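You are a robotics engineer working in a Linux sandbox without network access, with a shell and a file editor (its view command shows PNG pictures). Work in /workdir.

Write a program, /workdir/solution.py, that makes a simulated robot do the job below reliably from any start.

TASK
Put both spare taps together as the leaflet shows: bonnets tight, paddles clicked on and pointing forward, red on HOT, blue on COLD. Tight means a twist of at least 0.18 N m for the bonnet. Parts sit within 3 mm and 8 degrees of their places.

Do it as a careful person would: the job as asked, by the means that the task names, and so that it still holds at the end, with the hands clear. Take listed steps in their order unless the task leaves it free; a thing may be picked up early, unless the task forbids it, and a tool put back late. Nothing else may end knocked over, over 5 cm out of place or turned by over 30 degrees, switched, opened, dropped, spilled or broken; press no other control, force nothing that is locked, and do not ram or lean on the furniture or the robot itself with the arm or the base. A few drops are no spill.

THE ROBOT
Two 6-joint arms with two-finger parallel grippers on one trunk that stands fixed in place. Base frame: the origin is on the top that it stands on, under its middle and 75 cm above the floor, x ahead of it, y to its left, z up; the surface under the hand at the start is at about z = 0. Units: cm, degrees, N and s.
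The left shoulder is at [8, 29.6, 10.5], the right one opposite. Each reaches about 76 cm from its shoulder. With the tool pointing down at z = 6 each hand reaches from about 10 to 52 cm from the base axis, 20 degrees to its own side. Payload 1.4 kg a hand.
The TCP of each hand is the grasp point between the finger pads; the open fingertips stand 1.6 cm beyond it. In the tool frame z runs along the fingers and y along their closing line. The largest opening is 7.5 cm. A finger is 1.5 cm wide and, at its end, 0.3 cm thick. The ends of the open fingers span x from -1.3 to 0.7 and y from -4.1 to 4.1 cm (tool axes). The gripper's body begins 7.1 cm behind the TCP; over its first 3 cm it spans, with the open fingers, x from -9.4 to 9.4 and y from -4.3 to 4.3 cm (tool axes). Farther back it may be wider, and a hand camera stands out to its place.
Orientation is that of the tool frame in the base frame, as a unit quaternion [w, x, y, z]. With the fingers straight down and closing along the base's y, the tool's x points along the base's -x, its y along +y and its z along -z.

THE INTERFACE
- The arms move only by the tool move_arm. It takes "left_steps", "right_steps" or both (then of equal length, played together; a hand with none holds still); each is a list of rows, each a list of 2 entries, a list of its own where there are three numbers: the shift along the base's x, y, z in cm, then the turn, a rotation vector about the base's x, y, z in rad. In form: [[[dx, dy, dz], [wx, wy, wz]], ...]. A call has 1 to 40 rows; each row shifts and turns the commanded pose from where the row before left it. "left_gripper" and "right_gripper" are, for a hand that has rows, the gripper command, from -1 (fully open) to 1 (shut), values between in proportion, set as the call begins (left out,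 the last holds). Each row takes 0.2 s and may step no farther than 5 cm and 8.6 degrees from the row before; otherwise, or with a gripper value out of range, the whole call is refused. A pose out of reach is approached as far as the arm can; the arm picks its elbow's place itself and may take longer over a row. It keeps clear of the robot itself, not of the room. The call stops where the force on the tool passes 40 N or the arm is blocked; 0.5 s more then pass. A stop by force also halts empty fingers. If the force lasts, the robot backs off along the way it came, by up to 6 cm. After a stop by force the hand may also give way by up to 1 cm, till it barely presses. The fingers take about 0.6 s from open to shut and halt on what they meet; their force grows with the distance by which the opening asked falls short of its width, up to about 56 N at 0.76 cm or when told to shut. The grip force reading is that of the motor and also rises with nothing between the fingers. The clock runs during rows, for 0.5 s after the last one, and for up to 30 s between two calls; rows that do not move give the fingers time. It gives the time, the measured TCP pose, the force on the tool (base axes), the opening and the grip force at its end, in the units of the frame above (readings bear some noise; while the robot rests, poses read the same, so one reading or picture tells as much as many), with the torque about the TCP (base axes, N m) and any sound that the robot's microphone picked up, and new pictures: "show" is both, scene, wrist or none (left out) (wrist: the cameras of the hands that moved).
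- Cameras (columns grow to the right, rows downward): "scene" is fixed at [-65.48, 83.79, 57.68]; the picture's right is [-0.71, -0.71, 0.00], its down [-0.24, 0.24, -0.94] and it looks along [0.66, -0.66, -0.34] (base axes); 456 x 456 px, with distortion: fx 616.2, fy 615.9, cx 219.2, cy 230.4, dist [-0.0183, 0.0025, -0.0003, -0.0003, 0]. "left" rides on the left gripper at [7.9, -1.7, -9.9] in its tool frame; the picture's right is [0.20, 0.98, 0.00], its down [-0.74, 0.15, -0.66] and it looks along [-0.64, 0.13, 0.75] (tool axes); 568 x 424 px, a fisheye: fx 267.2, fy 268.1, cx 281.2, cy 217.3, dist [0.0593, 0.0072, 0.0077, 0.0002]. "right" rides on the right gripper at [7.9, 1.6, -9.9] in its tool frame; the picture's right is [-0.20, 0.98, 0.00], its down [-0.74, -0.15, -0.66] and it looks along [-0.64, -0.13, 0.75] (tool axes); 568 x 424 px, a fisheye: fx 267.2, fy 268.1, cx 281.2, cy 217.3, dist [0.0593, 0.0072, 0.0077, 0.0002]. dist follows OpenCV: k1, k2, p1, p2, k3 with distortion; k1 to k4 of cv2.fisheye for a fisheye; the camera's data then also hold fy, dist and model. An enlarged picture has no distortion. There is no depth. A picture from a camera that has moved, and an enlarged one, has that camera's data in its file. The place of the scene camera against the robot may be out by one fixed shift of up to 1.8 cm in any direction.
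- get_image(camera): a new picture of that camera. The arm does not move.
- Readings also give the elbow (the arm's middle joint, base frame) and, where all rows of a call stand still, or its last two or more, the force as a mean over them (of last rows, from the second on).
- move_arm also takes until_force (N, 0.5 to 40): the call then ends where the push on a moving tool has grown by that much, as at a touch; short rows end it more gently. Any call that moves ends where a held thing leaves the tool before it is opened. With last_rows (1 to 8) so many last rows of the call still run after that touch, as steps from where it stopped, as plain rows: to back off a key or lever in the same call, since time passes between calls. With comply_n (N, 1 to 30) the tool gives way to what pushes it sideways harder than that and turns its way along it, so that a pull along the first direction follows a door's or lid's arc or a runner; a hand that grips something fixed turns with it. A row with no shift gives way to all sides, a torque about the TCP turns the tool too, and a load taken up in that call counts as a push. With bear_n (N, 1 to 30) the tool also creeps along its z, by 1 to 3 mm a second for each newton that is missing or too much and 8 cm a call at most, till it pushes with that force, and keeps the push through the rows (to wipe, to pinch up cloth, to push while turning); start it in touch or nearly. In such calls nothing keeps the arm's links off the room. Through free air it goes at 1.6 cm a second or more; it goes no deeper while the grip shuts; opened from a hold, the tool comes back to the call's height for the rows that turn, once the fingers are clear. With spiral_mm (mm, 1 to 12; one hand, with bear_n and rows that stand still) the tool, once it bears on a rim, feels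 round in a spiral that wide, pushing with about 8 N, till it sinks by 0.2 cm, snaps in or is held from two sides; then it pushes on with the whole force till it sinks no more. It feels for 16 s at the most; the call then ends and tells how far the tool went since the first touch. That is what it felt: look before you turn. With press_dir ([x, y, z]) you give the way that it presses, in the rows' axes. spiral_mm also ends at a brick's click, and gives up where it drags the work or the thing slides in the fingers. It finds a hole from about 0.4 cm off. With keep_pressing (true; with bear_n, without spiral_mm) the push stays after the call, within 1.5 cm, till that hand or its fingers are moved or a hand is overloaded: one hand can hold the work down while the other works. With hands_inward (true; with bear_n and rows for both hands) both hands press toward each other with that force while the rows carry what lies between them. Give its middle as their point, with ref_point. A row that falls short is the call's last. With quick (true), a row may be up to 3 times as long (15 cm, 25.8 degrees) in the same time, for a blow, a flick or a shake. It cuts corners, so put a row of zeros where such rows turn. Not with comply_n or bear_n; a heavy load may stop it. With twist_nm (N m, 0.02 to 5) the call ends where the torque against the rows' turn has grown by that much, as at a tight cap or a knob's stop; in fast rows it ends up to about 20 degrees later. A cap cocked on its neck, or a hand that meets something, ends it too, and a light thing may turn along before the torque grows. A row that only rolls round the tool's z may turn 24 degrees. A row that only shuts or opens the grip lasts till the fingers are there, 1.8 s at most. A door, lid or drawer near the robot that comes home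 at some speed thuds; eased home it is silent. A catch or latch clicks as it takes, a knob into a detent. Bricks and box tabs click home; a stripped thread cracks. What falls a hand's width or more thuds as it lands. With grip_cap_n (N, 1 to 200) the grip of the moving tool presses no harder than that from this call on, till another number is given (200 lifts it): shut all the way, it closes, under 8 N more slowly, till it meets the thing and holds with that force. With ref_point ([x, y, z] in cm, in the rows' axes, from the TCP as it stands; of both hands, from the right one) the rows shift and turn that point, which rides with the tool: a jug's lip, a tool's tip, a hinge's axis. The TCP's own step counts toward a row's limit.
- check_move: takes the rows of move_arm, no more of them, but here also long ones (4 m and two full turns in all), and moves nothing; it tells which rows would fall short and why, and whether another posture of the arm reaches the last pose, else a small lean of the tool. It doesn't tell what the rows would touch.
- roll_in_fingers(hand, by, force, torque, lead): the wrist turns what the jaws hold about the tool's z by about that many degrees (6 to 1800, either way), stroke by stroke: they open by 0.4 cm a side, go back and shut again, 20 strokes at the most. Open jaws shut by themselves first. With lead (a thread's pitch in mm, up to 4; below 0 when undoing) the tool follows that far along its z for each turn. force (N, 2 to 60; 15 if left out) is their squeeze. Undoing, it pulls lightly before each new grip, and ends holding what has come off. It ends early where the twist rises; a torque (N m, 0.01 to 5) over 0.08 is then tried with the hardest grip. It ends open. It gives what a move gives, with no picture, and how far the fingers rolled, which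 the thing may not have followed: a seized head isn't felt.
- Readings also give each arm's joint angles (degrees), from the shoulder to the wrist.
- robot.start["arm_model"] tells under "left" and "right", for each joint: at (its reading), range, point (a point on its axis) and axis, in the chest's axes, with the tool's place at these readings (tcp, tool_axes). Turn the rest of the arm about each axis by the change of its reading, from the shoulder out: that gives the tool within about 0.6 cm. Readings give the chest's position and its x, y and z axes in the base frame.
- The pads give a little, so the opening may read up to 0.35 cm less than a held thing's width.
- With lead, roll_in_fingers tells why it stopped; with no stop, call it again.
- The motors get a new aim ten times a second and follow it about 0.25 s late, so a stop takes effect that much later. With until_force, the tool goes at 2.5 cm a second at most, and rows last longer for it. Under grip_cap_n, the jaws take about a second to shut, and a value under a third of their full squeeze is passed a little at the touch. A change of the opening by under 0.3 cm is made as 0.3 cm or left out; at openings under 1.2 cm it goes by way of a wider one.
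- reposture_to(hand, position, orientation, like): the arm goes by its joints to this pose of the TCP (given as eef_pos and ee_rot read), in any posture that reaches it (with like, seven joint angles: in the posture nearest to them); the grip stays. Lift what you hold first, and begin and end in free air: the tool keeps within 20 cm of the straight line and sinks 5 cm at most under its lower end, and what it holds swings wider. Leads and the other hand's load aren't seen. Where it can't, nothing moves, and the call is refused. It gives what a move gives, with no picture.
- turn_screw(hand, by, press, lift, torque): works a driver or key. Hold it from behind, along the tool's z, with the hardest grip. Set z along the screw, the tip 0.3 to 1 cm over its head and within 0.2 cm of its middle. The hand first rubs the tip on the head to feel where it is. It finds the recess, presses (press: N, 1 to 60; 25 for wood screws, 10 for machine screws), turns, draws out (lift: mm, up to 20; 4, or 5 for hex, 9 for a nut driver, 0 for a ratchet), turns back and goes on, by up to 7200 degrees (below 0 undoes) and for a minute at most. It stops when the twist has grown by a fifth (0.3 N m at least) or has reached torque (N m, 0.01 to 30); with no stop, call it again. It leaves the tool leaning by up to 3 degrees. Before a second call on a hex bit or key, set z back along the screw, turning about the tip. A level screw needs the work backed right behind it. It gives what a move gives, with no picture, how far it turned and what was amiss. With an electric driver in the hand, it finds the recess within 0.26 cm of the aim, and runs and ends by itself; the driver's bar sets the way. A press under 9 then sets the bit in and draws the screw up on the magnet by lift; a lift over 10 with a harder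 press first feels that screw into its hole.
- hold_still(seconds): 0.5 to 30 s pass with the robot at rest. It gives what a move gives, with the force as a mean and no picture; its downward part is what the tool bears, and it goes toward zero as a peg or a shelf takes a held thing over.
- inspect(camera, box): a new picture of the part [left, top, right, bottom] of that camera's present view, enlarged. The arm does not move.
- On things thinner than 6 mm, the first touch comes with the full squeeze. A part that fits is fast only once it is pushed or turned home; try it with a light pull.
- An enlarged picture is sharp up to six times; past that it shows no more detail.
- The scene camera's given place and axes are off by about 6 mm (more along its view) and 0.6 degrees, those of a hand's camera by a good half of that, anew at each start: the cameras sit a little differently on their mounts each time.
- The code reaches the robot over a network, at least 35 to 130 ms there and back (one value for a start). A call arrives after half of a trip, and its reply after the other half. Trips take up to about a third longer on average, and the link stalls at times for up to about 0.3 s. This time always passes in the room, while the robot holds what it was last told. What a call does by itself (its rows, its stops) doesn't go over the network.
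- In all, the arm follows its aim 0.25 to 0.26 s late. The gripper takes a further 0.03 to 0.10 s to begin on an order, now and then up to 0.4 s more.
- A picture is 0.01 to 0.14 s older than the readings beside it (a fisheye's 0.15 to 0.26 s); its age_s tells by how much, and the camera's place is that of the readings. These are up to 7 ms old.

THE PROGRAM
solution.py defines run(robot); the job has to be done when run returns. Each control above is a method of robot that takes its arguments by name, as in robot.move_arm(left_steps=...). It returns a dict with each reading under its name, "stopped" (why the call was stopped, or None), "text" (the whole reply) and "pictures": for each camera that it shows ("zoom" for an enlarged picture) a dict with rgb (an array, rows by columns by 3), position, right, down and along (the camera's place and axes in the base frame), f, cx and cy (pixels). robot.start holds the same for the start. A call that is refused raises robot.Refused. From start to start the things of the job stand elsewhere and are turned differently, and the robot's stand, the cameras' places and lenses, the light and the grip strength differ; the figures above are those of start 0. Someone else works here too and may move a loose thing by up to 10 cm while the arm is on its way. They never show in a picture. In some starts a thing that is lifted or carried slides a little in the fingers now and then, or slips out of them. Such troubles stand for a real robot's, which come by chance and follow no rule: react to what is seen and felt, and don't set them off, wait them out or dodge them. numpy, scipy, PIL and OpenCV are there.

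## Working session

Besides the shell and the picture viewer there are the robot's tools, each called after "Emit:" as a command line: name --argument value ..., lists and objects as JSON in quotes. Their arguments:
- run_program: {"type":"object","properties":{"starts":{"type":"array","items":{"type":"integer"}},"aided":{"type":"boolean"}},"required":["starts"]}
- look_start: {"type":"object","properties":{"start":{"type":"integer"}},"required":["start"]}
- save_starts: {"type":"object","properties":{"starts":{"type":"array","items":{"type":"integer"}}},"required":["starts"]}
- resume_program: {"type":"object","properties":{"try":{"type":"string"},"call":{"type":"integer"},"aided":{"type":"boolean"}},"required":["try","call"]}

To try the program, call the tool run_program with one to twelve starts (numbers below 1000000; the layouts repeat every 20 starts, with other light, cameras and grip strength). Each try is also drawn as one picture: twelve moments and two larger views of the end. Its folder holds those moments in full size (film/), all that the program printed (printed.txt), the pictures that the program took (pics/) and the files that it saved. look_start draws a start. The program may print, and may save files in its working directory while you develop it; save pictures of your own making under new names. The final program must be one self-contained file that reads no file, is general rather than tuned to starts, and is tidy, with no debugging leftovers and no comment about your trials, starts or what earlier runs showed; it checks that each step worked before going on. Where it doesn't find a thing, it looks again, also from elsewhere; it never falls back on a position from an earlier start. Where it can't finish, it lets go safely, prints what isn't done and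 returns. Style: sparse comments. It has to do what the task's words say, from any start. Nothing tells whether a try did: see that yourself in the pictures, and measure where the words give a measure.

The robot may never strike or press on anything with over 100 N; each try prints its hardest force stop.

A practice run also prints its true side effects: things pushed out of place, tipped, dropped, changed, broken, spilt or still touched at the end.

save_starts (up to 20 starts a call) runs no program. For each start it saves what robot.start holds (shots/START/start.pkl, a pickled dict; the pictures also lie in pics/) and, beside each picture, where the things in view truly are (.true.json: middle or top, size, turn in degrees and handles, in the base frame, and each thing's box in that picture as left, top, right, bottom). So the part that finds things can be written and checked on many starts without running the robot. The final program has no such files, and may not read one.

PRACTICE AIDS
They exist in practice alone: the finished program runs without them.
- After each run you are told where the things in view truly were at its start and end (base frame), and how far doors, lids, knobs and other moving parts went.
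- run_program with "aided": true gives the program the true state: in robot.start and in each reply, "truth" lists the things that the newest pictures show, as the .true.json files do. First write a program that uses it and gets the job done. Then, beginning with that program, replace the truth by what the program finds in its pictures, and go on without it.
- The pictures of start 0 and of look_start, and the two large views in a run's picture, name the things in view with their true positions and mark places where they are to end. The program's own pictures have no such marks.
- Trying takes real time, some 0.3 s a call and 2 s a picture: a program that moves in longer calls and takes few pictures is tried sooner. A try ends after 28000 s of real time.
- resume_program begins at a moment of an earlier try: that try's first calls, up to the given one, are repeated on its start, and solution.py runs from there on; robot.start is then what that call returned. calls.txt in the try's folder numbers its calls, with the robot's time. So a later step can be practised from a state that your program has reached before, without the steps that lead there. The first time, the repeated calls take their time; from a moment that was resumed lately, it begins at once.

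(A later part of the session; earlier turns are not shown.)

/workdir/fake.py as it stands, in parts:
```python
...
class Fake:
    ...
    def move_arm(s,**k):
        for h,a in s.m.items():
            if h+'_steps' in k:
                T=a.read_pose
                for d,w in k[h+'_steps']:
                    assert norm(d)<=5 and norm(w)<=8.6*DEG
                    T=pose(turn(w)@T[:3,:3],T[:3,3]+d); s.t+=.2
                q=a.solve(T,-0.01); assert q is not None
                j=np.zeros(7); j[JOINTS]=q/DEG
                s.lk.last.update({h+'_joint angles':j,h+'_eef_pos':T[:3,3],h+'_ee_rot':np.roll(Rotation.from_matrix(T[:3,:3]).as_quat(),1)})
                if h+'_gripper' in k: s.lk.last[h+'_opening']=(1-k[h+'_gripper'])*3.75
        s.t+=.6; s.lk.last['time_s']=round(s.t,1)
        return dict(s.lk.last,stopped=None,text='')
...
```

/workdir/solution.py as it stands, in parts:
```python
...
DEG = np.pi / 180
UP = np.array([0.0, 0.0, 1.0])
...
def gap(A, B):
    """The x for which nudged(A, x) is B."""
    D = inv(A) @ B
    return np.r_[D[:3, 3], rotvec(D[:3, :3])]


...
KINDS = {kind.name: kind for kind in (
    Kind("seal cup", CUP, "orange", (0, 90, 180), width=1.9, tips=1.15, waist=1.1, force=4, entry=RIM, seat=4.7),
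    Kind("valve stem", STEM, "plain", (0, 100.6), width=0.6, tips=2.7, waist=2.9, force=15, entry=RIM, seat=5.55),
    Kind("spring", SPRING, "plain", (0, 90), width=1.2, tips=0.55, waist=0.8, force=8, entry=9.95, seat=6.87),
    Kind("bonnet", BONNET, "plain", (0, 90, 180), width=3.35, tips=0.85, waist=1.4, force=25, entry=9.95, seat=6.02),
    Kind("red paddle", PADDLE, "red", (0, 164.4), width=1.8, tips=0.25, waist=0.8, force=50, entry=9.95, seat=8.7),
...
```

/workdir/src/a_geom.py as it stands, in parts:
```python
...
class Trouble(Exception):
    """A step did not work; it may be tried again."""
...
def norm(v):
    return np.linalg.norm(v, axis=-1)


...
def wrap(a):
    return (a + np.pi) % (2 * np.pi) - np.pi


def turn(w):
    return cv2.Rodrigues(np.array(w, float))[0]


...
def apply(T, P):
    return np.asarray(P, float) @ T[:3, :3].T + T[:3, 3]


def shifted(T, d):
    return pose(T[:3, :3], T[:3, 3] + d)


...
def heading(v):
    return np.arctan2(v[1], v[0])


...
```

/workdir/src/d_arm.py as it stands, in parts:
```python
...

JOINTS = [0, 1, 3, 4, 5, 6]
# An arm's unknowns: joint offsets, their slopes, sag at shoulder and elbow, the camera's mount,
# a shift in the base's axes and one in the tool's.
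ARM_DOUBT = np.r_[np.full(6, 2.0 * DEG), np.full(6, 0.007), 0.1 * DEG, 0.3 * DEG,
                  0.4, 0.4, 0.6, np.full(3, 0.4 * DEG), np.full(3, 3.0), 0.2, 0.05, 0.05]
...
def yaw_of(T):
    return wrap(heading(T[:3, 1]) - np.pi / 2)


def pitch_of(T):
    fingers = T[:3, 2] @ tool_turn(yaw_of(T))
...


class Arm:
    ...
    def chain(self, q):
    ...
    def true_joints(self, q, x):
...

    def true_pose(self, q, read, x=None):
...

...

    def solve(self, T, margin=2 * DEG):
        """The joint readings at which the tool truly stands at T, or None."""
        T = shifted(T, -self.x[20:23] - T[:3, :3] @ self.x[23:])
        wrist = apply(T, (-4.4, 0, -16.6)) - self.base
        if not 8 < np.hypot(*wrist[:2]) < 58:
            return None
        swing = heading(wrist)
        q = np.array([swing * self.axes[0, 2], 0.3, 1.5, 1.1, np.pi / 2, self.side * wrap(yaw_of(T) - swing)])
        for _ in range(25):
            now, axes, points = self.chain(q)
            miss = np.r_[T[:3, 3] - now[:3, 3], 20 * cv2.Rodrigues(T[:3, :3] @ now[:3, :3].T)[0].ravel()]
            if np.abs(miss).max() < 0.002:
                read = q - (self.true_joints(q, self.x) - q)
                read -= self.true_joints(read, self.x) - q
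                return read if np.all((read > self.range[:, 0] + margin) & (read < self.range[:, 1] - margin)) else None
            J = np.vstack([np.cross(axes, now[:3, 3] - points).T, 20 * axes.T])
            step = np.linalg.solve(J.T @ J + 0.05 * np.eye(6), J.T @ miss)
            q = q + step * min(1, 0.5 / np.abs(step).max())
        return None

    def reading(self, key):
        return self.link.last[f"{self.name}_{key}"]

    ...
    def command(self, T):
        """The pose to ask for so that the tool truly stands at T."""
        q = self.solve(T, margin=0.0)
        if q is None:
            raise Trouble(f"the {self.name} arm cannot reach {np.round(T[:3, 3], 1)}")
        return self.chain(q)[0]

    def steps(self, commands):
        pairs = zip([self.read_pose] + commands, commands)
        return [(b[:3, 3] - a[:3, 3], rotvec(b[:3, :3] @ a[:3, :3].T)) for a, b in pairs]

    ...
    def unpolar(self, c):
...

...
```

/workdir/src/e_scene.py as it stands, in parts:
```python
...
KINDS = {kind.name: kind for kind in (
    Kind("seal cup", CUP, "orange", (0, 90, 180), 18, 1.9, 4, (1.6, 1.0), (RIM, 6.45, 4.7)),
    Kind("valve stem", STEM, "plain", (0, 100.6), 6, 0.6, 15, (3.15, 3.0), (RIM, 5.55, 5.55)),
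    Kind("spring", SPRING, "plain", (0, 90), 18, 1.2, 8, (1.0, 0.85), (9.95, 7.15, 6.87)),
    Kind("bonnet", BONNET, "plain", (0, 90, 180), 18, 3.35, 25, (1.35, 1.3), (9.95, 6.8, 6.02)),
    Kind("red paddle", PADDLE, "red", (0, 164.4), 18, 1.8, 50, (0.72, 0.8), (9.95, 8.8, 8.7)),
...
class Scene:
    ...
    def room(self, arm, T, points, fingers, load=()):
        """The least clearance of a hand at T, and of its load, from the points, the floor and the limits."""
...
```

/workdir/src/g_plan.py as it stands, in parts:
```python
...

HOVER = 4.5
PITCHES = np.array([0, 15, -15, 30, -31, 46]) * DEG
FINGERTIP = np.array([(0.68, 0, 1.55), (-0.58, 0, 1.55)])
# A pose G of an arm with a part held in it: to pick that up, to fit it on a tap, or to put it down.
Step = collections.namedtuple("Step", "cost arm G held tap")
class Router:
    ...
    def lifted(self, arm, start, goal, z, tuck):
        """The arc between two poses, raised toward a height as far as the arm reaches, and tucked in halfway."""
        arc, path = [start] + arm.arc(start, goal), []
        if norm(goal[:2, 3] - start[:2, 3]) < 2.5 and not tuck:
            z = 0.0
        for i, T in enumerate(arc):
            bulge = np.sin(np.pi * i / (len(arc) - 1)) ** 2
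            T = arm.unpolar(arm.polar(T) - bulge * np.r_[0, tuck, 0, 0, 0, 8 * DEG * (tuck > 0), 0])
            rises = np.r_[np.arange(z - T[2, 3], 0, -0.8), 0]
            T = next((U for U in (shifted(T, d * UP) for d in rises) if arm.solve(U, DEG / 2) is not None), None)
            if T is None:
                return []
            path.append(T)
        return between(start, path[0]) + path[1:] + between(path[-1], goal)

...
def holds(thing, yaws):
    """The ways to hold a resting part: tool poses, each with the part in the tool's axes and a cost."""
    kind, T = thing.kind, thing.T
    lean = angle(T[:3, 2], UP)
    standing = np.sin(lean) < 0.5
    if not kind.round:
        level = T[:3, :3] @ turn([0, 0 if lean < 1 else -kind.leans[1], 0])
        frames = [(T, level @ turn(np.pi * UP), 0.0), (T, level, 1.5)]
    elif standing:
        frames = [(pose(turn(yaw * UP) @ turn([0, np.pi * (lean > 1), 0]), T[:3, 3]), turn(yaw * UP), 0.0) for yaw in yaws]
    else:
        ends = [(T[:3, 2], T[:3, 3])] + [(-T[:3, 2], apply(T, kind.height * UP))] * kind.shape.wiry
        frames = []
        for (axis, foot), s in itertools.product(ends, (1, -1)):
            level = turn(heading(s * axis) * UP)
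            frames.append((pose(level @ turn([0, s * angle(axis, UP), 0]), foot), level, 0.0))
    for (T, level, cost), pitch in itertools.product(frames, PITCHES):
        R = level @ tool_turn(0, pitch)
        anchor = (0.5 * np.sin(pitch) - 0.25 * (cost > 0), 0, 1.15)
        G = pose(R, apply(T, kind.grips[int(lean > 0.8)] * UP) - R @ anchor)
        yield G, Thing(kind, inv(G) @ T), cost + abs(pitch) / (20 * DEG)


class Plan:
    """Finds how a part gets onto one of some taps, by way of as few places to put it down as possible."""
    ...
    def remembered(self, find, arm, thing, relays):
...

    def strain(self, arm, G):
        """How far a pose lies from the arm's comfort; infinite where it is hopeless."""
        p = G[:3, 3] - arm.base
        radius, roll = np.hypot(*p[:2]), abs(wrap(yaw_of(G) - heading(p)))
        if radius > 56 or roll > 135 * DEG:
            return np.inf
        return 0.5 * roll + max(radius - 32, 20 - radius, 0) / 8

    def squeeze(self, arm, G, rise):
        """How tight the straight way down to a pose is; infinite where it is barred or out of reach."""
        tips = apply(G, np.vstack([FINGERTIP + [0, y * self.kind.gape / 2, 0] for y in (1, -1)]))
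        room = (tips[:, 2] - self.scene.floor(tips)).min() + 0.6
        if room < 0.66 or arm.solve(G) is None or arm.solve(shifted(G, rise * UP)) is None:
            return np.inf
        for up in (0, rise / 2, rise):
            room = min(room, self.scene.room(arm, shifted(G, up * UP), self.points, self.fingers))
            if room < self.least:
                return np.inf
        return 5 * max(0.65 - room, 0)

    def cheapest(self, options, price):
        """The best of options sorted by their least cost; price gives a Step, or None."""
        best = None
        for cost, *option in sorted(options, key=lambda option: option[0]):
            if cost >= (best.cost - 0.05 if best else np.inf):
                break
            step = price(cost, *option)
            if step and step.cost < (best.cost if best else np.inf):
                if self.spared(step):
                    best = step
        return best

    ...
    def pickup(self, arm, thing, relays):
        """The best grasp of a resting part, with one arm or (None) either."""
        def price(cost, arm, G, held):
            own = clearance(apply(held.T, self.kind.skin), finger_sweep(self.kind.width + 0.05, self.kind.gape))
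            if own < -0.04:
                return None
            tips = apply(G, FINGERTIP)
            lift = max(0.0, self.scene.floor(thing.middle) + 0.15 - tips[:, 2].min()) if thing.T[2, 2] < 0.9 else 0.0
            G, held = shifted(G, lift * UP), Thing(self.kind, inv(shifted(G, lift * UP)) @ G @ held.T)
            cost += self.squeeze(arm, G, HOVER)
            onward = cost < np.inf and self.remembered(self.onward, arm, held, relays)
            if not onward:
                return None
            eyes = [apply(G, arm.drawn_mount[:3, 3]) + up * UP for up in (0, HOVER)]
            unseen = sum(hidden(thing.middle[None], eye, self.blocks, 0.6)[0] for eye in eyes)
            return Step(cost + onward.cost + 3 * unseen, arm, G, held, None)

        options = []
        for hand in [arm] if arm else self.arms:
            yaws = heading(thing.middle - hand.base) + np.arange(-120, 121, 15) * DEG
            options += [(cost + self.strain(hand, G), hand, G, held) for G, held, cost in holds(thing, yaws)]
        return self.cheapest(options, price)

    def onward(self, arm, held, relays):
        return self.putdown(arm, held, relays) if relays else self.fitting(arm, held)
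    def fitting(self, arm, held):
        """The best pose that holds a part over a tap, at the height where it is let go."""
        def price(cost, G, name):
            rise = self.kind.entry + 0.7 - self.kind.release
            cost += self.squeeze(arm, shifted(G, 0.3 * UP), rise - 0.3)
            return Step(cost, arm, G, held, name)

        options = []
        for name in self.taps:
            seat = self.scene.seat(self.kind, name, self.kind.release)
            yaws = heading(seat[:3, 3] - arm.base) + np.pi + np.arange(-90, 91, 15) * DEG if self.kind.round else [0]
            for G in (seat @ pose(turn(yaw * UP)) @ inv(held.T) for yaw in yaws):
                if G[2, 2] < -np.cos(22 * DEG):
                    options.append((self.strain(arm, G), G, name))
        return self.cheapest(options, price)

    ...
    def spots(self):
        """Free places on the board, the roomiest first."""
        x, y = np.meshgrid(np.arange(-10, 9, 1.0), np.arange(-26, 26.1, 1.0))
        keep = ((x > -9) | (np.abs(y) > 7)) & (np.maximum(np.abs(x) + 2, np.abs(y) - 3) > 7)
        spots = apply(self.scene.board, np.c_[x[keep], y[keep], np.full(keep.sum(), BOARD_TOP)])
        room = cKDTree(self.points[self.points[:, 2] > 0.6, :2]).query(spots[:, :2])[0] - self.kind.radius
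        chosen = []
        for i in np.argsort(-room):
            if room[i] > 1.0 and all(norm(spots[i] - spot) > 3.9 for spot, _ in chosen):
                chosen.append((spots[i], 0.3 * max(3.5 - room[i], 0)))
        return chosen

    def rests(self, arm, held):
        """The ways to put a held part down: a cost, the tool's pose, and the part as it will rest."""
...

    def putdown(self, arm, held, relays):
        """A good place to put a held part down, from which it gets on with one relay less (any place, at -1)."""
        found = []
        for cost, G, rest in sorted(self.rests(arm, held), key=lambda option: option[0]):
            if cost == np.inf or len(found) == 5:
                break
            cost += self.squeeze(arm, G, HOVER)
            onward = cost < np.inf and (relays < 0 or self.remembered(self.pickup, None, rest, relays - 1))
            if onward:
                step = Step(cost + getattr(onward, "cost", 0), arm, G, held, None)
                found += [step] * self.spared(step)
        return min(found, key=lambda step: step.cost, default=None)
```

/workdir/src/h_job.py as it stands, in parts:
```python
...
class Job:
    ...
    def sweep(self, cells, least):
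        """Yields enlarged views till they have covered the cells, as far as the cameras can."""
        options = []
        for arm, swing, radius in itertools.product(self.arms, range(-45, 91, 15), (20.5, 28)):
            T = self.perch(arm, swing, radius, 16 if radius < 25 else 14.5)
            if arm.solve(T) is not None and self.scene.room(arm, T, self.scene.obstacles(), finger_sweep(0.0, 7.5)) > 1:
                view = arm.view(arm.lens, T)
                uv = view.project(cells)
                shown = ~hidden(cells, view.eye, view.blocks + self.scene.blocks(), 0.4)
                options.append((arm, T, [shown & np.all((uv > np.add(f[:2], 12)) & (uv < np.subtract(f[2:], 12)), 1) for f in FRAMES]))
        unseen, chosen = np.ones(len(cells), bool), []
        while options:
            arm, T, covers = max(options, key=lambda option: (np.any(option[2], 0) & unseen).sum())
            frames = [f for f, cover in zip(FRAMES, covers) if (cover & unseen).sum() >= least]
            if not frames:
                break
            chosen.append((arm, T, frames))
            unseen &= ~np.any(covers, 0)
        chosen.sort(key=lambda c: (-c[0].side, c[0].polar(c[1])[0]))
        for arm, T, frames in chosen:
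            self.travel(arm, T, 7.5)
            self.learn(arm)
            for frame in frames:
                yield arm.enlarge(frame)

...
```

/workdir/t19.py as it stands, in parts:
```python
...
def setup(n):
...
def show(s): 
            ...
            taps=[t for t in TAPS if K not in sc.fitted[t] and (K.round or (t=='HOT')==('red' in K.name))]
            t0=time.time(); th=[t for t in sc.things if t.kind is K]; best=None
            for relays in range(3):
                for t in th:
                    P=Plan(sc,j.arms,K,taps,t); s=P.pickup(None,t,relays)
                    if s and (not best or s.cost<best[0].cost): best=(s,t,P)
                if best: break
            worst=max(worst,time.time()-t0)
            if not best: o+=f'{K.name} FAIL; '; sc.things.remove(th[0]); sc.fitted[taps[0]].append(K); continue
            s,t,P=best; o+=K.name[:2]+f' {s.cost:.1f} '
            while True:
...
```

```bash
cd /workdir && cp src/d_arm.py old/d_arm_newton.py && python3 - <<'E'
s=open('src/d_arm.py').read()
a=s.index('    def solve('); b=s.index('    def reading(')
s=s[:a]+'''    def angles(self, T):
        """The joint angles of the drawn arm for a pose; beyond its reach, the elbow's is out of range."""
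        wrist = apply(T, WRIST) - self.base
        swing = heading(wrist)
        R = turn(-swing * UP) @ T[:3, :3]
        pitch, aside = np.arctan2(-R[0, 2], -R[2, 2]), np.arcsin(np.clip(R[1, 2], -1, 1))
        roll = heading((turn([0, pitch, 0]) @ turn([aside, 0, 0])).T @ -R[:, 0])
        r = np.hypot(*wrist[:2]) + 7.4 * np.sin(pitch) - 2.0
        z = wrist[2] + 7.4 * np.cos(pitch) - self.points[1, 2]
        bend = (r * r + z * z - UPPER ** 2 - FORE ** 2) / (2 * UPPER * FORE)
        elbow = np.arccos(max(bend, -1)) if bend < 0.97 else -1.0
        shoulder = np.arctan2(r, z) - np.arctan2(FORE * np.sin(elbow), UPPER + FORE * np.cos(elbow))
        elbow += 13.74 * DEG
        return np.array([-self.side * swing, shoulder, elbow, pitch - shoulder - elbow + np.pi,
                         np.pi / 2 + self.side * aside, self.side * roll])

    def within(self, q, margin):
        return bool(np.all((q > self.range[:, 0] + margin) & (q < self.range[:, 1] - margin)))

    def reaches(self, T, margin=2.5 * DEG):
        return self.within(self.angles(shifted(T, -self.x[20:23])) - self.x[:6], margin)

    def solve(self, T):
        """The joint readings at which the tool truly stands at T."""
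        wanted = self.angles(shifted(T, -self.x[20:23] - T[:3, :3] @ self.x[23:]))
        q = wanted - self.x[:6]
        for _ in range(3):
            q = q + wanted - self.angles(self.chain(self.true_joints(q, self.x))[0])
        if not self.within(q, -DEG):
            raise Trouble(f"the {self.name} arm cannot reach {np.round(T[:3, 3], 1)}")
        return q

'''+s[b:]
a=s.index('        q = self.solve(T, margin=0.0)'); b=s.index('    def steps(')
s=s[:a]+'''        return self.chain(self.solve(T))[0]

'''+s[b:]
s=s.replace("JOINTS = [0, 1, 3, 4, 5, 6]\n","JOINTS = [0, 1, 3, 4, 5, 6]\nUPPER, FORE, WRIST = 26.41, 25.22, (-4.4, 0, -16.63)\n")
open('src/d_arm.py','w').write(s)
s=open('src/e_scene.py').read()
s=s.replace("apply(T, (-4.4, 0, -16.6))","apply(T, WRIST)")
open('src/e_scene.py','w').write(s)
s=open('src/g_plan.py').read()
s=s.replace("arm.solve(U, DEG / 2) is not None","arm.reaches(U, DEG)").replace("arm.solve(T) is not None","arm.reaches(T)")
s=s.replace("if room < 0.66 or arm.solve(G) is None or arm.solve(shifted(G, rise * UP)) is None:","if room < 0.66 or not arm.reaches(shifted(G, rise * UP)):")
s=s.replace('''        radius, roll = np.hypot(*p[:2]), abs(wrap(yaw_of(G) - heading(p)))
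        if radius > 56 or roll > 135 * DEG:
            return np.inf
        return 0.5 * roll + max(radius - 32, 20 - radius, 0) / 8''','''        radius, roll = np.hypot(*p[:2]), abs(wrap(yaw_of(G) - heading(p)))
        return 0.5 * roll + max(radius - 32, 20 - radius, 0) / 8 if radius < 56 and arm.reaches(G) else np.inf''').replace("infinite where it is hopeless","infinite out of its reach")
s=s.replace('''            if own < -0.04:
                return None
''','''            if own < -0.04 or not (relays or self.remembered(self.onward, arm, held, 0)):
                return None
''')
s=s.replace('''            if room[i] > 1.0 and all(''','''            if room[i] > 1.0 and min(norm(spots[i] - arm.base) for arm in self.arms) > 22 and all(''')
a=s.index('    def putdown(')
s=s[:a]+'''    def putdown(self, arm, held, relays):
        """A good place to put a held part down, from which it gets on with one relay less (any place, at -1)."""
        def price(cost, G, rest):
            onward = relays < 0 or self.remembered(self.pickup, None, rest, relays - 1)
            return onward and Step(cost + RELAY + getattr(onward, "cost", 0) + self.squeeze(arm, G, HOVER), arm, G, held, None)

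        return self.cheapest(self.rests(arm, held), price, RELAY + 1.0)
'''
s=s.replace("def cheapest(self, options, price):","def cheapest(self, options, price, more=0.05):").replace("best.cost - 0.05 if best","best.cost - more if best")
s=s.replace('''"""The best of options sorted by their least cost; price gives a Step, or None."""''','''"""The best Step that price makes of the options. Each begins with its cost so far; more is sure to be added."""''')
s=s.replace("return self.cheapest(options, price)\n\n    def onward","return self.cheapest(options, price, 0.3 + (RELAY + 2) * relays)\n\n    def onward")
s=s.replace("HOVER = 4.5\n","HOVER = 4.5\nRELAY = 1.0\n")
open('src/g_plan.py','w').write(s)
s=open('src/h_job.py').read()
s=s.replace("arm.solve(T) is not None","arm.reaches(T)")
open('src/h_job.py','w').write(s)
s=open('fake.py').read()
s=s.replace("q=a.solve(T,-0.01); assert q is not None","q=a.solve(T)")
open('fake.py','w').write(s)
s=open('t19.py').read()
s=s.replace("best=None\n","best=None\n            if not th: continue\n").replace("if best: break","if best and best[0].cost<4.5+4*relays: break").replace("best=(s,t,P)","best=(s,t,P,relays)").replace("s,t,P=best;","s,t,P,relays=best;")
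open('t19.py','w').write(s)
E
cat > t20.py <<'E'
from t19 import *
j=setup(0); rng=np.random.default_rng(0)
for a in j.arms:
    a.x[:14]=rng.normal(size=14)*ARM_DOUBT[:14]; a.x[20:]=rng.normal(size=6)*.1; e=[]; m=[]
    for i in range(300):
        T=a.unpolar(np.r_[rng.uniform(-1.5,1.5),rng.uniform(12,45),rng.uniform(2,15),rng.uniform(-2,2),0,rng.uniform(-.7,.5),0])
        if a.reaches(T,DEG):
            try: q=a.solve(T)
            except Trouble: m.append(i); continue
            e.append(np.abs(gap(T,a.true_pose(q,a.chain(q)[0]))).max())
    print(len(e),max(e),m)
t=time.time(); [a.reaches(T) for i in range(1000)]; print(time.time()-t)
E
python3 t20.py; (timeout 500 python3 t19.py 1 2 3 4 5 6 7 8 9 0 > /tmp/a.txt 2>&1 &  timeout 500 python3 t19.py 10 11 12 13 14 15 16 17 18 19 > /tmp/b.txt 2>&1; wait); cat /tmp/a.txt /tmp/b.txt | sed 's/ p-\?0)/)/g'
```

```text
247 2.3035064753429424e-06 []
266 9.840663679483441e-07 []
0.12492060661315918
1: se 0.0 L(r23 ro0)>H; se 0.6 R(r18 ro0)>C; va 0.4 R(r25 ro-0)>C; va 1.2 L(r12 ro30)>H; sp 1.7 L(r21 ro0)>H; sp 2.7 R(r37 ro-0)>C; bo 0.3 L(r27 ro-30)>H; bo 0.9 R(r31 ro60)>C; re 5.4 R(r20 ro-49 p-15)>R(r43 ro121 p-15)H; blue paddle FAIL;  [6s worst 3 checks 15]
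2: se 0.5 R(r36 ro0)>C; se 1.2 R(r27 ro-90)>H; va 0.0 R(r21 ro0)>C; va 2.9 L(r12 ro30)>H; sp 4.2 L(r17 ro-45 p15)>L(r40 ro0 p15)H; bo 0.5 R(r25 ro60)>C; bo 1.7 L(r31 ro0 p15)>L(r40 ro0 p15)H; re 4.6 R(r24 ro-109 p15)>R(r35 ro-51 p15)H; bl 6.8 L(r30 ro-69 p-31)>L(r28 ro88 p-31)R(r39 ro-38)>C;  [7s worst 3 checks 27]
3: se 0.0 R(r26 ro0)>C; se 0.7 R(r35 ro0)>H; va 0.2 R(r18 ro0)>C; va 5.4 L(r34 ro15 p46)>L(r27 ro4 p46)R(r37 ro0)>H; sp 2.3 R(r25 ro60)>C; sp 3.6 L(r24 ro-15 p15)>L(r40 ro0 p15)H; bo 0.8 R(r27 ro0 p15)>R(r28 ro-0 p15)C; bo 1.8 L(r33 ro0 p15)>L(r40 ro0 p15)H; re 2.1 R(r22 ro119)>H; bl 7.2 L(r14 ro28 p15)>L(r26 ro-29 p15)R(r39 ro19)>C;  [6s worst 2 checks 5]
4: se 0.3 R(r21 ro-15)>C; se 0.8 R(r35 ro0)>H; va 2.8 L(r13 ro30)>H; sp 2.6 R(r46 ro75)>C; sp 5.1 R(r16 ro-60)>H; bo 0.4 R(r25 ro45)>C; bo 1.7 L(r32 ro0 p15)>L(r40 ro0 p15)H; re 1.7 R(r26 ro-76)>H; bl 5.7 L(r27 ro-3 p15)>L(r29 ro60 p15)R(r38 ro-67)>C;  [11s worst 8 checks 12]
5: se 0.0 L(r23 ro0)>H; se 1.1 L(r20 ro0)>C; va 0.4 R(r25 ro0)>C; va 0.6 L(r17 ro30)>H; sp 3.1 R(r15 ro-30)>C; sp 3.2 L(r29 ro120)>H; bo 0.3 L(r26 ro-30)>H; bo 0.5 R(r29 ro15)>C; re 4.9 R(r23 ro58 p15)>R(r43 ro-59 p15)H; bl 5.6 L(r15 ro37 p-15)>L(r40 ro-124 p-15)C;  [10s worst 5 checks 19]
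6: se 0.0 R(r24 ro0)>C; se 1.5 L(r25 ro-45)>H; va 0.9 R(r15 ro-30)>C; va 2.4 L(r16 ro30)>H; sp 1.8 R(r19 ro-0)>C; sp 4.4 L(r17 ro30)>H; bo 0.8 R(r27 ro0 p15)>R(r28 ro0 p15)C; bo 1.7 L(r32 ro0 p15)>L(r40 ro0 p15)H; re 8.3 R(r16 ro2 p-15)>R(r23 ro-82 p-15)R(r23 ro-82)>H; bl 5.3 L(r20 ro87)>L(r29 ro60)R(r38 ro-67)>C;  [9s worst 2 checks 36]
7: se 0.0 L(r25 ro0)>H; se 0.4 R(r23 ro0)>C; va 0.8 L(r28 ro90)>H; va 1.3 R(r15 ro-30)>C; sp 2.0 L(r29 ro0)>H; sp 4.6 L(r13 ro30 p15)>L(r40 ro0 p15)C; bo 0.0 L(r26 ro0)>H; bo 0.5 R(r29 ro15)>C; re 5.9 R(r25 ro-8)>R(r40 ro18)L(r25 ro-30)>H; bl 3.2 L(r22 ro-76 p15)>L(r40 ro56 p15)C;  [11s worst 7 checks 24]
8: se 0.0 R(r23 ro0)>C; se 1.1 R(r18 ro45)>H; va 0.1 R(r20 ro-0)>C; va 1.6 L(r21 ro0)>H; sp 2.8 R(r14 ro-30)>C; sp 3.8 L(r20 ro0)>H; bo 0.7 R(r26 ro75)>C; bo 1.9 L(r33 ro0 p15)>L(r40 ro-0 p15)H; re 2.3 R(r19 ro-124)>H; bl 8.4 L(r26 ro-95 p-15)>L(r48 ro-117 p-15)C;  [6s worst 3 checks 16]
9: se 0.0 R(r21 ro0)>C; se 1.3 R(r22 ro105)>H; va 0.7 R(r17 ro-30)>C; va 2.4 L(r30 ro-90)>H; sp 3.4 L(r24 ro0 p15)>L(r40 ro0 p15)H; bo 0.4 R(r25 ro45)>C; bo 2.0 L(r34 ro0 p15)>L(r40 ro0 p15)H; re 7.0 R(r23 ro-17 p15)>R(r25 ro86 p15)R(r25 ro-95)>H; blue paddle FAIL;  [3s worst 1 checks 4]
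0: se 0.4 R(r22 ro0)>C; se 0.1 L(r33 ro0)>H; va 0.8 R(r18 ro-15)>C; va 1.3 L(r12 ro30)>H; sp 2.0 L(r29 ro0)>H; sp 13.7 L(r21 ro85)>L(r24 ro-2)L(r23 ro-2 p46)>L(r33 ro-84 p-31)R(r33 ro15)>C; bo 0.5 R(r29 ro15)>C; bo 0.8 L(r30 ro0 p15)>L(r32 ro0 p15)H; re 3.5 R(r26 ro56 p15)>R(r43 ro-59 p15)H; bl 9.3 L(r24 ro-11 p15)>L(r41 ro-18 p15)R(r24 ro31)>C;  [89s worst 77 checks 12]
10: se 0.0 L(r24 ro0)>H; se 1.2 R(r35 ro-60)>C; va 0.1 L(r19 ro0)>H; va 0.6 R(r18 ro0)>C; sp 2.3 R(r20 ro-0)>C; sp 2.8 L(r29 ro120)>H; bo 0.1 L(r27 ro0)>H; bo 0.5 R(r29 ro15)>C; re 3.5 R(r26 ro54 p15)>R(r43 ro-59 p15)H; blue paddle FAIL;  [3s worst 1 checks 3]
11: se 0.4 R(r19 ro0)>C; se 2.4 R(r19 ro0)>H; va 0.9 R(r26 ro60)>C; va 1.5 L(r11 ro45)>H; sp 2.2 R(r25 ro15)>C; sp 2.5 L(r26 ro0 p15)>L(r32 ro0 p15)H; bo 0.5 R(r29 ro15)>C; bo 0.8 L(r30 ro-90)>H; re 4.0 R(r16 ro58 p15)>R(r43 ro-59 p15)H; bl 2.7 L(r22 ro19 p15)>L(r40 ro56 p15)C;  [3s worst 1 checks 18]
12: se 0.5 R(r36 ro0)>H; se 1.0 R(r16 ro-30)>C; va 0.2 R(r18 ro0)>H; va 2.0 L(r21 ro0)>L(r32 ro7)R(r32 ro0)>C; sp 1.7 R(r20 ro0)>H; sp 6.2 L(r34 ro0 p46)>L(r32 ro8 p46)R(r32 ro-0)>C; bo 0.8 R(r26 ro0 p15)>R(r31 ro-0 p15)H; bo 1.0 R(r40 ro0)>C; re 4.6 R(r23 ro132 p-15)>R(r30 ro-3 p-15)R(r30 ro-3)>H; bl 4.3 L(r29 ro-36)>L(r32 ro94)R(r34 ro-35)>C;  [6s worst 2 checks 10]
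13: se 0.0 R(r29 ro-0)>C; se 1.4 L(r31 ro15)>H; va 0.7 R(r17 ro-30)>C; va 1.6 L(r20 ro0)>H; sp 3.4 L(r26 ro0 p15)>L(r40 ro0 p15)H; bo 0.4 R(r25 ro45)>C; bo 2.1 L(r35 ro0 p15)>L(r40 ro0 p15)H; re 2.0 R(r21 ro106)>H; bl 5.0 L(r28 ro-55)>L(r29 ro60)R(r38 ro-67)>C;  [4s worst 2 checks 4]
14: se 0.2 R(r19 ro0)>H; va 0.0 R(r22 ro0)>H; va 2.9 R(r49 ro0 p15)>R(r22 ro0 p15)C; sp 2.6 R(r39 ro-0)>C; bo 0.1 R(r33 ro0)>H; bo 0.8 R(r30 ro-90)>C; re 2.0 R(r32 ro31 p15)>R(r25 ro-28 p15)H; bl 2.3 R(r40 ro107)>C;  [2s worst 1 checks 1]
15: se 0.0 R(r26 ro0)>C; se 1.0 R(r16 ro-30)>H; va 0.5 R(r36 ro0)>C; va 0.9 R(r15 ro-30)>H; sp 2.0 R(r22 ro-30)>C; sp 4.3 L(r29 ro-15)>L(r32 ro7)R(r33 ro-0)>H; bo 0.0 R(r31 ro0)>C; bo 0.3 R(r26 ro-30)>H; re 2.0 R(r32 ro31 p15)>R(r25 ro-28 p15)H; bl 5.4 L(r25 ro-52)>L(r40 ro-7)R(r37 ro-110)>C;  [8s worst 4 checks 16]
16: se 0.0 L(r30 ro0)>H; se 0.4 R(r27 ro0)>C; va 0.0 L(r21 ro0)>H; va 1.3 R(r15 ro-30)>C; sp 2.4 R(r19 ro-0)>C; sp 2.8 L(r29 ro120)>H; bo 0.0 L(r27 ro0)>H; bo 0.6 R(r31 ro30)>C; re 3.4 R(r25 ro43 p15)>R(r43 ro-59 p15)H; bl 8.6 L(r16 ro-70)>L(r26 ro0)L(r26 ro0 p15)>L(r40 ro56 p15)C;  [15s worst 13 checks 11]
17: se 0.4 R(r35 ro0)>C; se 0.7 R(r33 ro-30)>H; va 0.1 R(r20 ro0)>C; va 2.6 L(r14 ro30)>H; sp 1.8 R(r19 ro-0)>C; sp 3.4 L(r29 ro0 p15)>L(r40 ro0 p15)H; bo 0.8 R(r25 ro-75)>C; bo 1.8 L(r33 ro0 p15)>L(r40 ro-0 p15)H; re 1.4 R(r23 ro32)>H; bl 7.8 L(r21 ro-52)>L(r27 ro-61)R(r39 ro-10)>C;  [6s worst 3 checks 18]
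18: se 0.2 L(r19 ro0)>H; se 1.0 L(r14 ro30)>C; va 0.1 L(r19 ro0)>H; va 2.1 R(r23 ro0 p15)>R(r43 ro0 p15)C; sp 2.0 L(r18 ro-0)>C; bo 0.1 L(r23 ro-15)>H; bo 1.3 L(r42 ro0)>C; re 4.1 L(r50 ro57 p15)>L(r26 ro30 p15)H; bl 8.2 L(r28 ro47)>L(r23 ro-65)L(r24 ro116)>C;  [4s worst 2 checks 13]
19: se 0.0 R(r30 ro0)>C; se 0.8 R(r27 ro30)>H; va 0.0 R(r31 ro0)>C; va 1.7 L(r30 ro0 p15)>L(r40 ro0 p15)H; sp 3.3 R(r12 ro-30)>C; sp 3.6 L(r20 ro0)>H; bo 0.8 R(r28 ro0 p15)>R(r28 ro0 p15)C; bo 1.8 L(r33 ro0 p15)>L(r40 ro0 p15)H; re 1.9 R(r24 ro-90)>H; bl 6.2 L(r11 ro-70)>L(r29 ro60)R(r38 ro-67)>C;  [6s worst 2 checks 14]
```

```bash
cd /workdir && python3 - <<'E'
s=open('src/g_plan.py').read()
s=s.replace('''        return 0.5 * roll + max(radius - 32, 20 - radius, 0) / 8 if radius < 56 and arm.reaches(G) else np.inf''','''        if radius > 56 or not arm.reaches(G):
            return np.inf
        return 0.5 * roll + 3 * max(roll - 100 * DEG, 0) + max(radius - 32, 20 - radius, 0) / 8''')
s=s.replace("options.append((self.strain(arm, G), G, name))","options.append((1.6 * self.strain(arm, G), G, name))")
open('src/g_plan.py','w').write(s)
E
cat > t20.py <<'E'
from t19 import *
j=setup(0); sc=j.scene; K=KINDS['spring']; th=[t for t in sc.things if t.kind is K and abs(t.T[2,2])<.5][0]; a=j.arms[1]
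print([(t.kind.name,t.T[:3,3]) for t in sc.things if norm(t.T[:3,3]-th.T[:3,3])<14])
P=Plan(sc,j.arms,K,['COLD'],th)
for G,held,c in holds(th,[]):
    tips=apply(G,FINGERTIP); lift=max(0,.15-tips[:,2].min()); G=shifted(G,lift*UP)
    if abs(pitch_of(G))>.4: print(round(yaw_of(G)/DEG),round(pitch_of(G)/DEG),P.strain(a,G),round(lift,2),[round(sc.room(a,shifted(G,u*UP),P.points,P.fingers),2) for u in (0,2.2,4.5)],a.reaches(shifted(G,4.5*UP)),P.squeeze(a,G,4.5),a.angles(G)/DEG)
E
python3 t20.py
```

```text
[('valve stem', array([17.2, 34. ,  0. ])), ('spring', array([26.6 , 30.99,  0.6 ])), ('blue paddle', array([30.2 , 29.06,  0.5 ]))]
90 30 0.7495184324125477 0.11 [np.float64(0.43), np.float64(1.57), 2.0] True 1.0878196978325865 [  8.34  -7.18 136.49  55.48 119.65  99.61]
90 -31 0.7319501570291989 0.06 [np.float64(0.19), np.float64(1.55), 2.0] True 2.276817306038272 [-35.22  12.6  129.08  57.43  65.12  50.53]
90 46 inf 0.06 [np.float64(0.39), np.float64(1.11), 2.0] False inf [ 20.35   2.54 133.5   63.76 132.41 118.1 ]
-90 30 0.8385328412155795 0.11 [np.float64(0.23), np.float64(1.56), 2.0] True 2.1095671475545026 [ -18.02   -3.6   133.52   60.2    61.61 -110.58]
-90 -31 0.8209625941995276 0.06 [np.float64(-0.03), np.float64(1.2), 2.0] True inf [ 27.8    7.85 134.56  53.24 117.1  -58.4 ]
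-90 46 inf 0.06 [np.float64(0.35), np.float64(1.73), 2.0] False inf [ -28.79    7.79  128.59   70.13   50.92 -128.34]
-90 30 0.8318072143426721 0.11 [np.float64(0.09), np.float64(1.48), 2.0] True inf [ -17.31   -3.91  133.79   59.87   61.49 -109.79]
-90 -31 0.8141979818070562 0.06 [np.float64(-0.13), np.float64(1.15), 2.0] True inf [ 28.41   8.2  134.18  53.57 116.94 -57.75]
-90 46 inf 0.06 [np.float64(0.15), np.float64(1.64), 2.0] False inf [ -28.18    7.39  128.99   69.69   50.65 -127.65]
90 30 0.7562824917457034 0.11 [np.float64(0.19), np.float64(1.38), 2.0] True 2.285252502435318 [  9.1   -6.95 136.3   55.87 119.58 100.48]
90 -31 0.738674938263217 0.06 [np.float64(0.05), np.float64(1.47), 2.0] True inf [-34.69  12.23 129.53  57.12  64.95  51.07]
90 46 inf 0.06 [np.float64(0.2), np.float64(1.11), 2.0] False inf [ 21.03   2.94 133.16  64.29 132.18 118.96]
```

```bash
cd /workdir && cat > t20.py <<'E'
from t19 import *
j=setup(0); sc=j.scene; K=KINDS['spring']; th=[t for t in sc.things if t.kind is K and abs(t.T[2,2])<.5][0]; a=j.arms[1]
P=Plan(sc,j.arms,K,['COLD'],th)
for G,held,c in holds(th,[]):
    if abs(pitch_of(G)+31*DEG)<.01 and yaw_of(G)>0:
        print(held.T); r=sorted(P.rests(a,held),key=lambda o:o[0]); up=[o for o in r if o[2].T[2,2]>.9]; print(len(r),len(up))
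        for c,G2,rest in up[:6]: print(round(c,1),show(Step(0,a,G2,0,0)),P.squeeze(a,G2,4.5),sc.room(a,G2,P.points,P.fingers),P.pickup(None,rest,0) is not None)
        s=P.putdown(a,held,1); print(s and (s.cost,show(s)))
s=P.pickup(None,th,1); print(s and (s.cost,show(s)))
E
python3 t20.py
```

```text
[[-0.52  0.   -0.86  0.47]
 [ 0.    1.    0.    0.  ]
 [ 0.86  0.   -0.52  1.59]
 [ 0.    0.    0.    1.  ]]
672 336
1.2 L(r23 ro-2 p49) inf 0.3557529407280636 True
1.5 L(r27 ro-1 p49) inf 0.21563575159430626 True
1.5 L(r22 ro-2 p49) inf 0.2153263074965549 True
1.5 L(r23 ro29 p49) inf 0.784936657157552 True
1.5 L(r23 ro-33 p49) inf -0.13236424703895688 True
1.5 L(r21 ro9 p49) inf 0.8193206823597603 True
None
[[ 0.52  0.    0.86 -0.99]
 [-0.    1.    0.    0.  ]
 [-0.86  0.    0.52  0.71]
 [ 0.    0.    0.    1.  ]]
336 0
None
None
```

```bash
cd /workdir && sed -i 's/anchor = (0.5 \* np.sin(pitch) - 0.25 \* (cost > 0), 0, 1.15)/anchor = (0.5 * np.sin(pitch) * standing - 0.25 * (cost > 0), 0, 1.15)/' src/g_plan.py && sed -i 's/(1.6, 1.0)/(1.6, 1.15)/; s/(1.0, 0.85)/(1.0, 1.0)/; s/(1.35, 1.3)/(1.35, 1.4)/' src/e_scene.py && python3 t20.py | tail -12; timeout 200 python3 t19.py 0 8 5 1 | sed 's/ p-\?0)/)/g'
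```

```text
1.5 L(r22 ro-2 p49) 0.4810242605779558 0.5537951478844089 True
1.5 L(r23 ro29 p49) 0 1.078935735733669 True
1.5 L(r23 ro-33 p49) inf -0.2596055404754597 True
1.5 L(r22 ro9 p49) 0 0.8513125930782545 True
(np.float64(3.9932250534786276), 'L(r31 ro33 p49)')
[[ 0.52  0.    0.86 -0.86]
 [-0.    1.    0.    0.  ]
 [-0.86  0.    0.52  0.63]
 [ 0.    0.    0.    1.  ]]
336 0
None
(np.float64(7.474851030043396), 'L(r21 ro83 p-31)')
0: se 0.1 L(r33 ro0)>H; se 0.6 R(r22 ro0)>C; va 1.0 R(r18 ro-15)>C; va 1.3 L(r12 ro30)>H; sp 2.0 L(r29 ro0)>H; sp 8.8 L(r21 ro83 p-31)>L(r32 ro35 p49)R(r33 ro15)>C; bo 0.7 R(r29 ro15)>C; bo 0.8 L(r30 ro0 p15)>L(r32 ro0 p15)H; re 4.6 R(r26 ro56 p15)>R(r43 ro-59 p15)H; bl 9.8 L(r24 ro-11 p15)>L(r41 ro-18 p15)R(r24 ro31)>C;  [104s worst 87 checks 12]
8: se 0.0 R(r23 ro0)>C; se 1.3 R(r18 ro45)>H; va 0.1 R(r20 ro-0)>C; va 2.3 L(r21 ro0 p15)>L(r40 ro-0 p15)H; sp 2.8 R(r14 ro-30)>C; sp 4.1 L(r20 ro0)>L(r33 ro7)R(r32 ro-0)>H; bo 0.7 R(r26 ro75)>C; bo 2.4 L(r33 ro0 p15)>L(r40 ro-0 p15)H; re 4.0 R(r19 ro-124)>H; bl 8.7 L(r26 ro-95)>L(r27 ro-61)R(r39 ro-10)>C;  [25s worst 14 checks 16]
5: se 0.0 L(r23 ro0)>H; se 1.8 L(r20 ro0)>C; va 0.6 R(r25 ro0)>C; va 0.6 L(r17 ro30)>H; sp 3.4 R(r15 ro-30)>C; sp 4.3 L(r29 ro120)>H; bo 0.3 L(r26 ro-30)>H; bo 0.7 R(r29 ro15)>C; re 6.1 R(r23 ro58 p15)>R(r43 ro-59 p15)H; bl 7.3 L(r15 ro38)>L(r41 ro-18)R(r24 ro31)>C;  [10s worst 5 checks 19]
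1: se 0.0 L(r23 ro0)>H; se 0.8 R(r18 ro0)>C; va 0.6 R(r25 ro-0)>C; va 1.2 L(r12 ro30)>H; sp 1.7 L(r21 ro0)>H; sp 3.0 R(r37 ro-0)>C; bo 0.3 L(r27 ro-30)>H; bo 1.1 R(r31 ro60)>C; re 6.2 R(r19 ro-49)>R(r40 ro18)L(r25 ro-30)>H; blue paddle FAIL;  [5s worst 2 checks 14]
```

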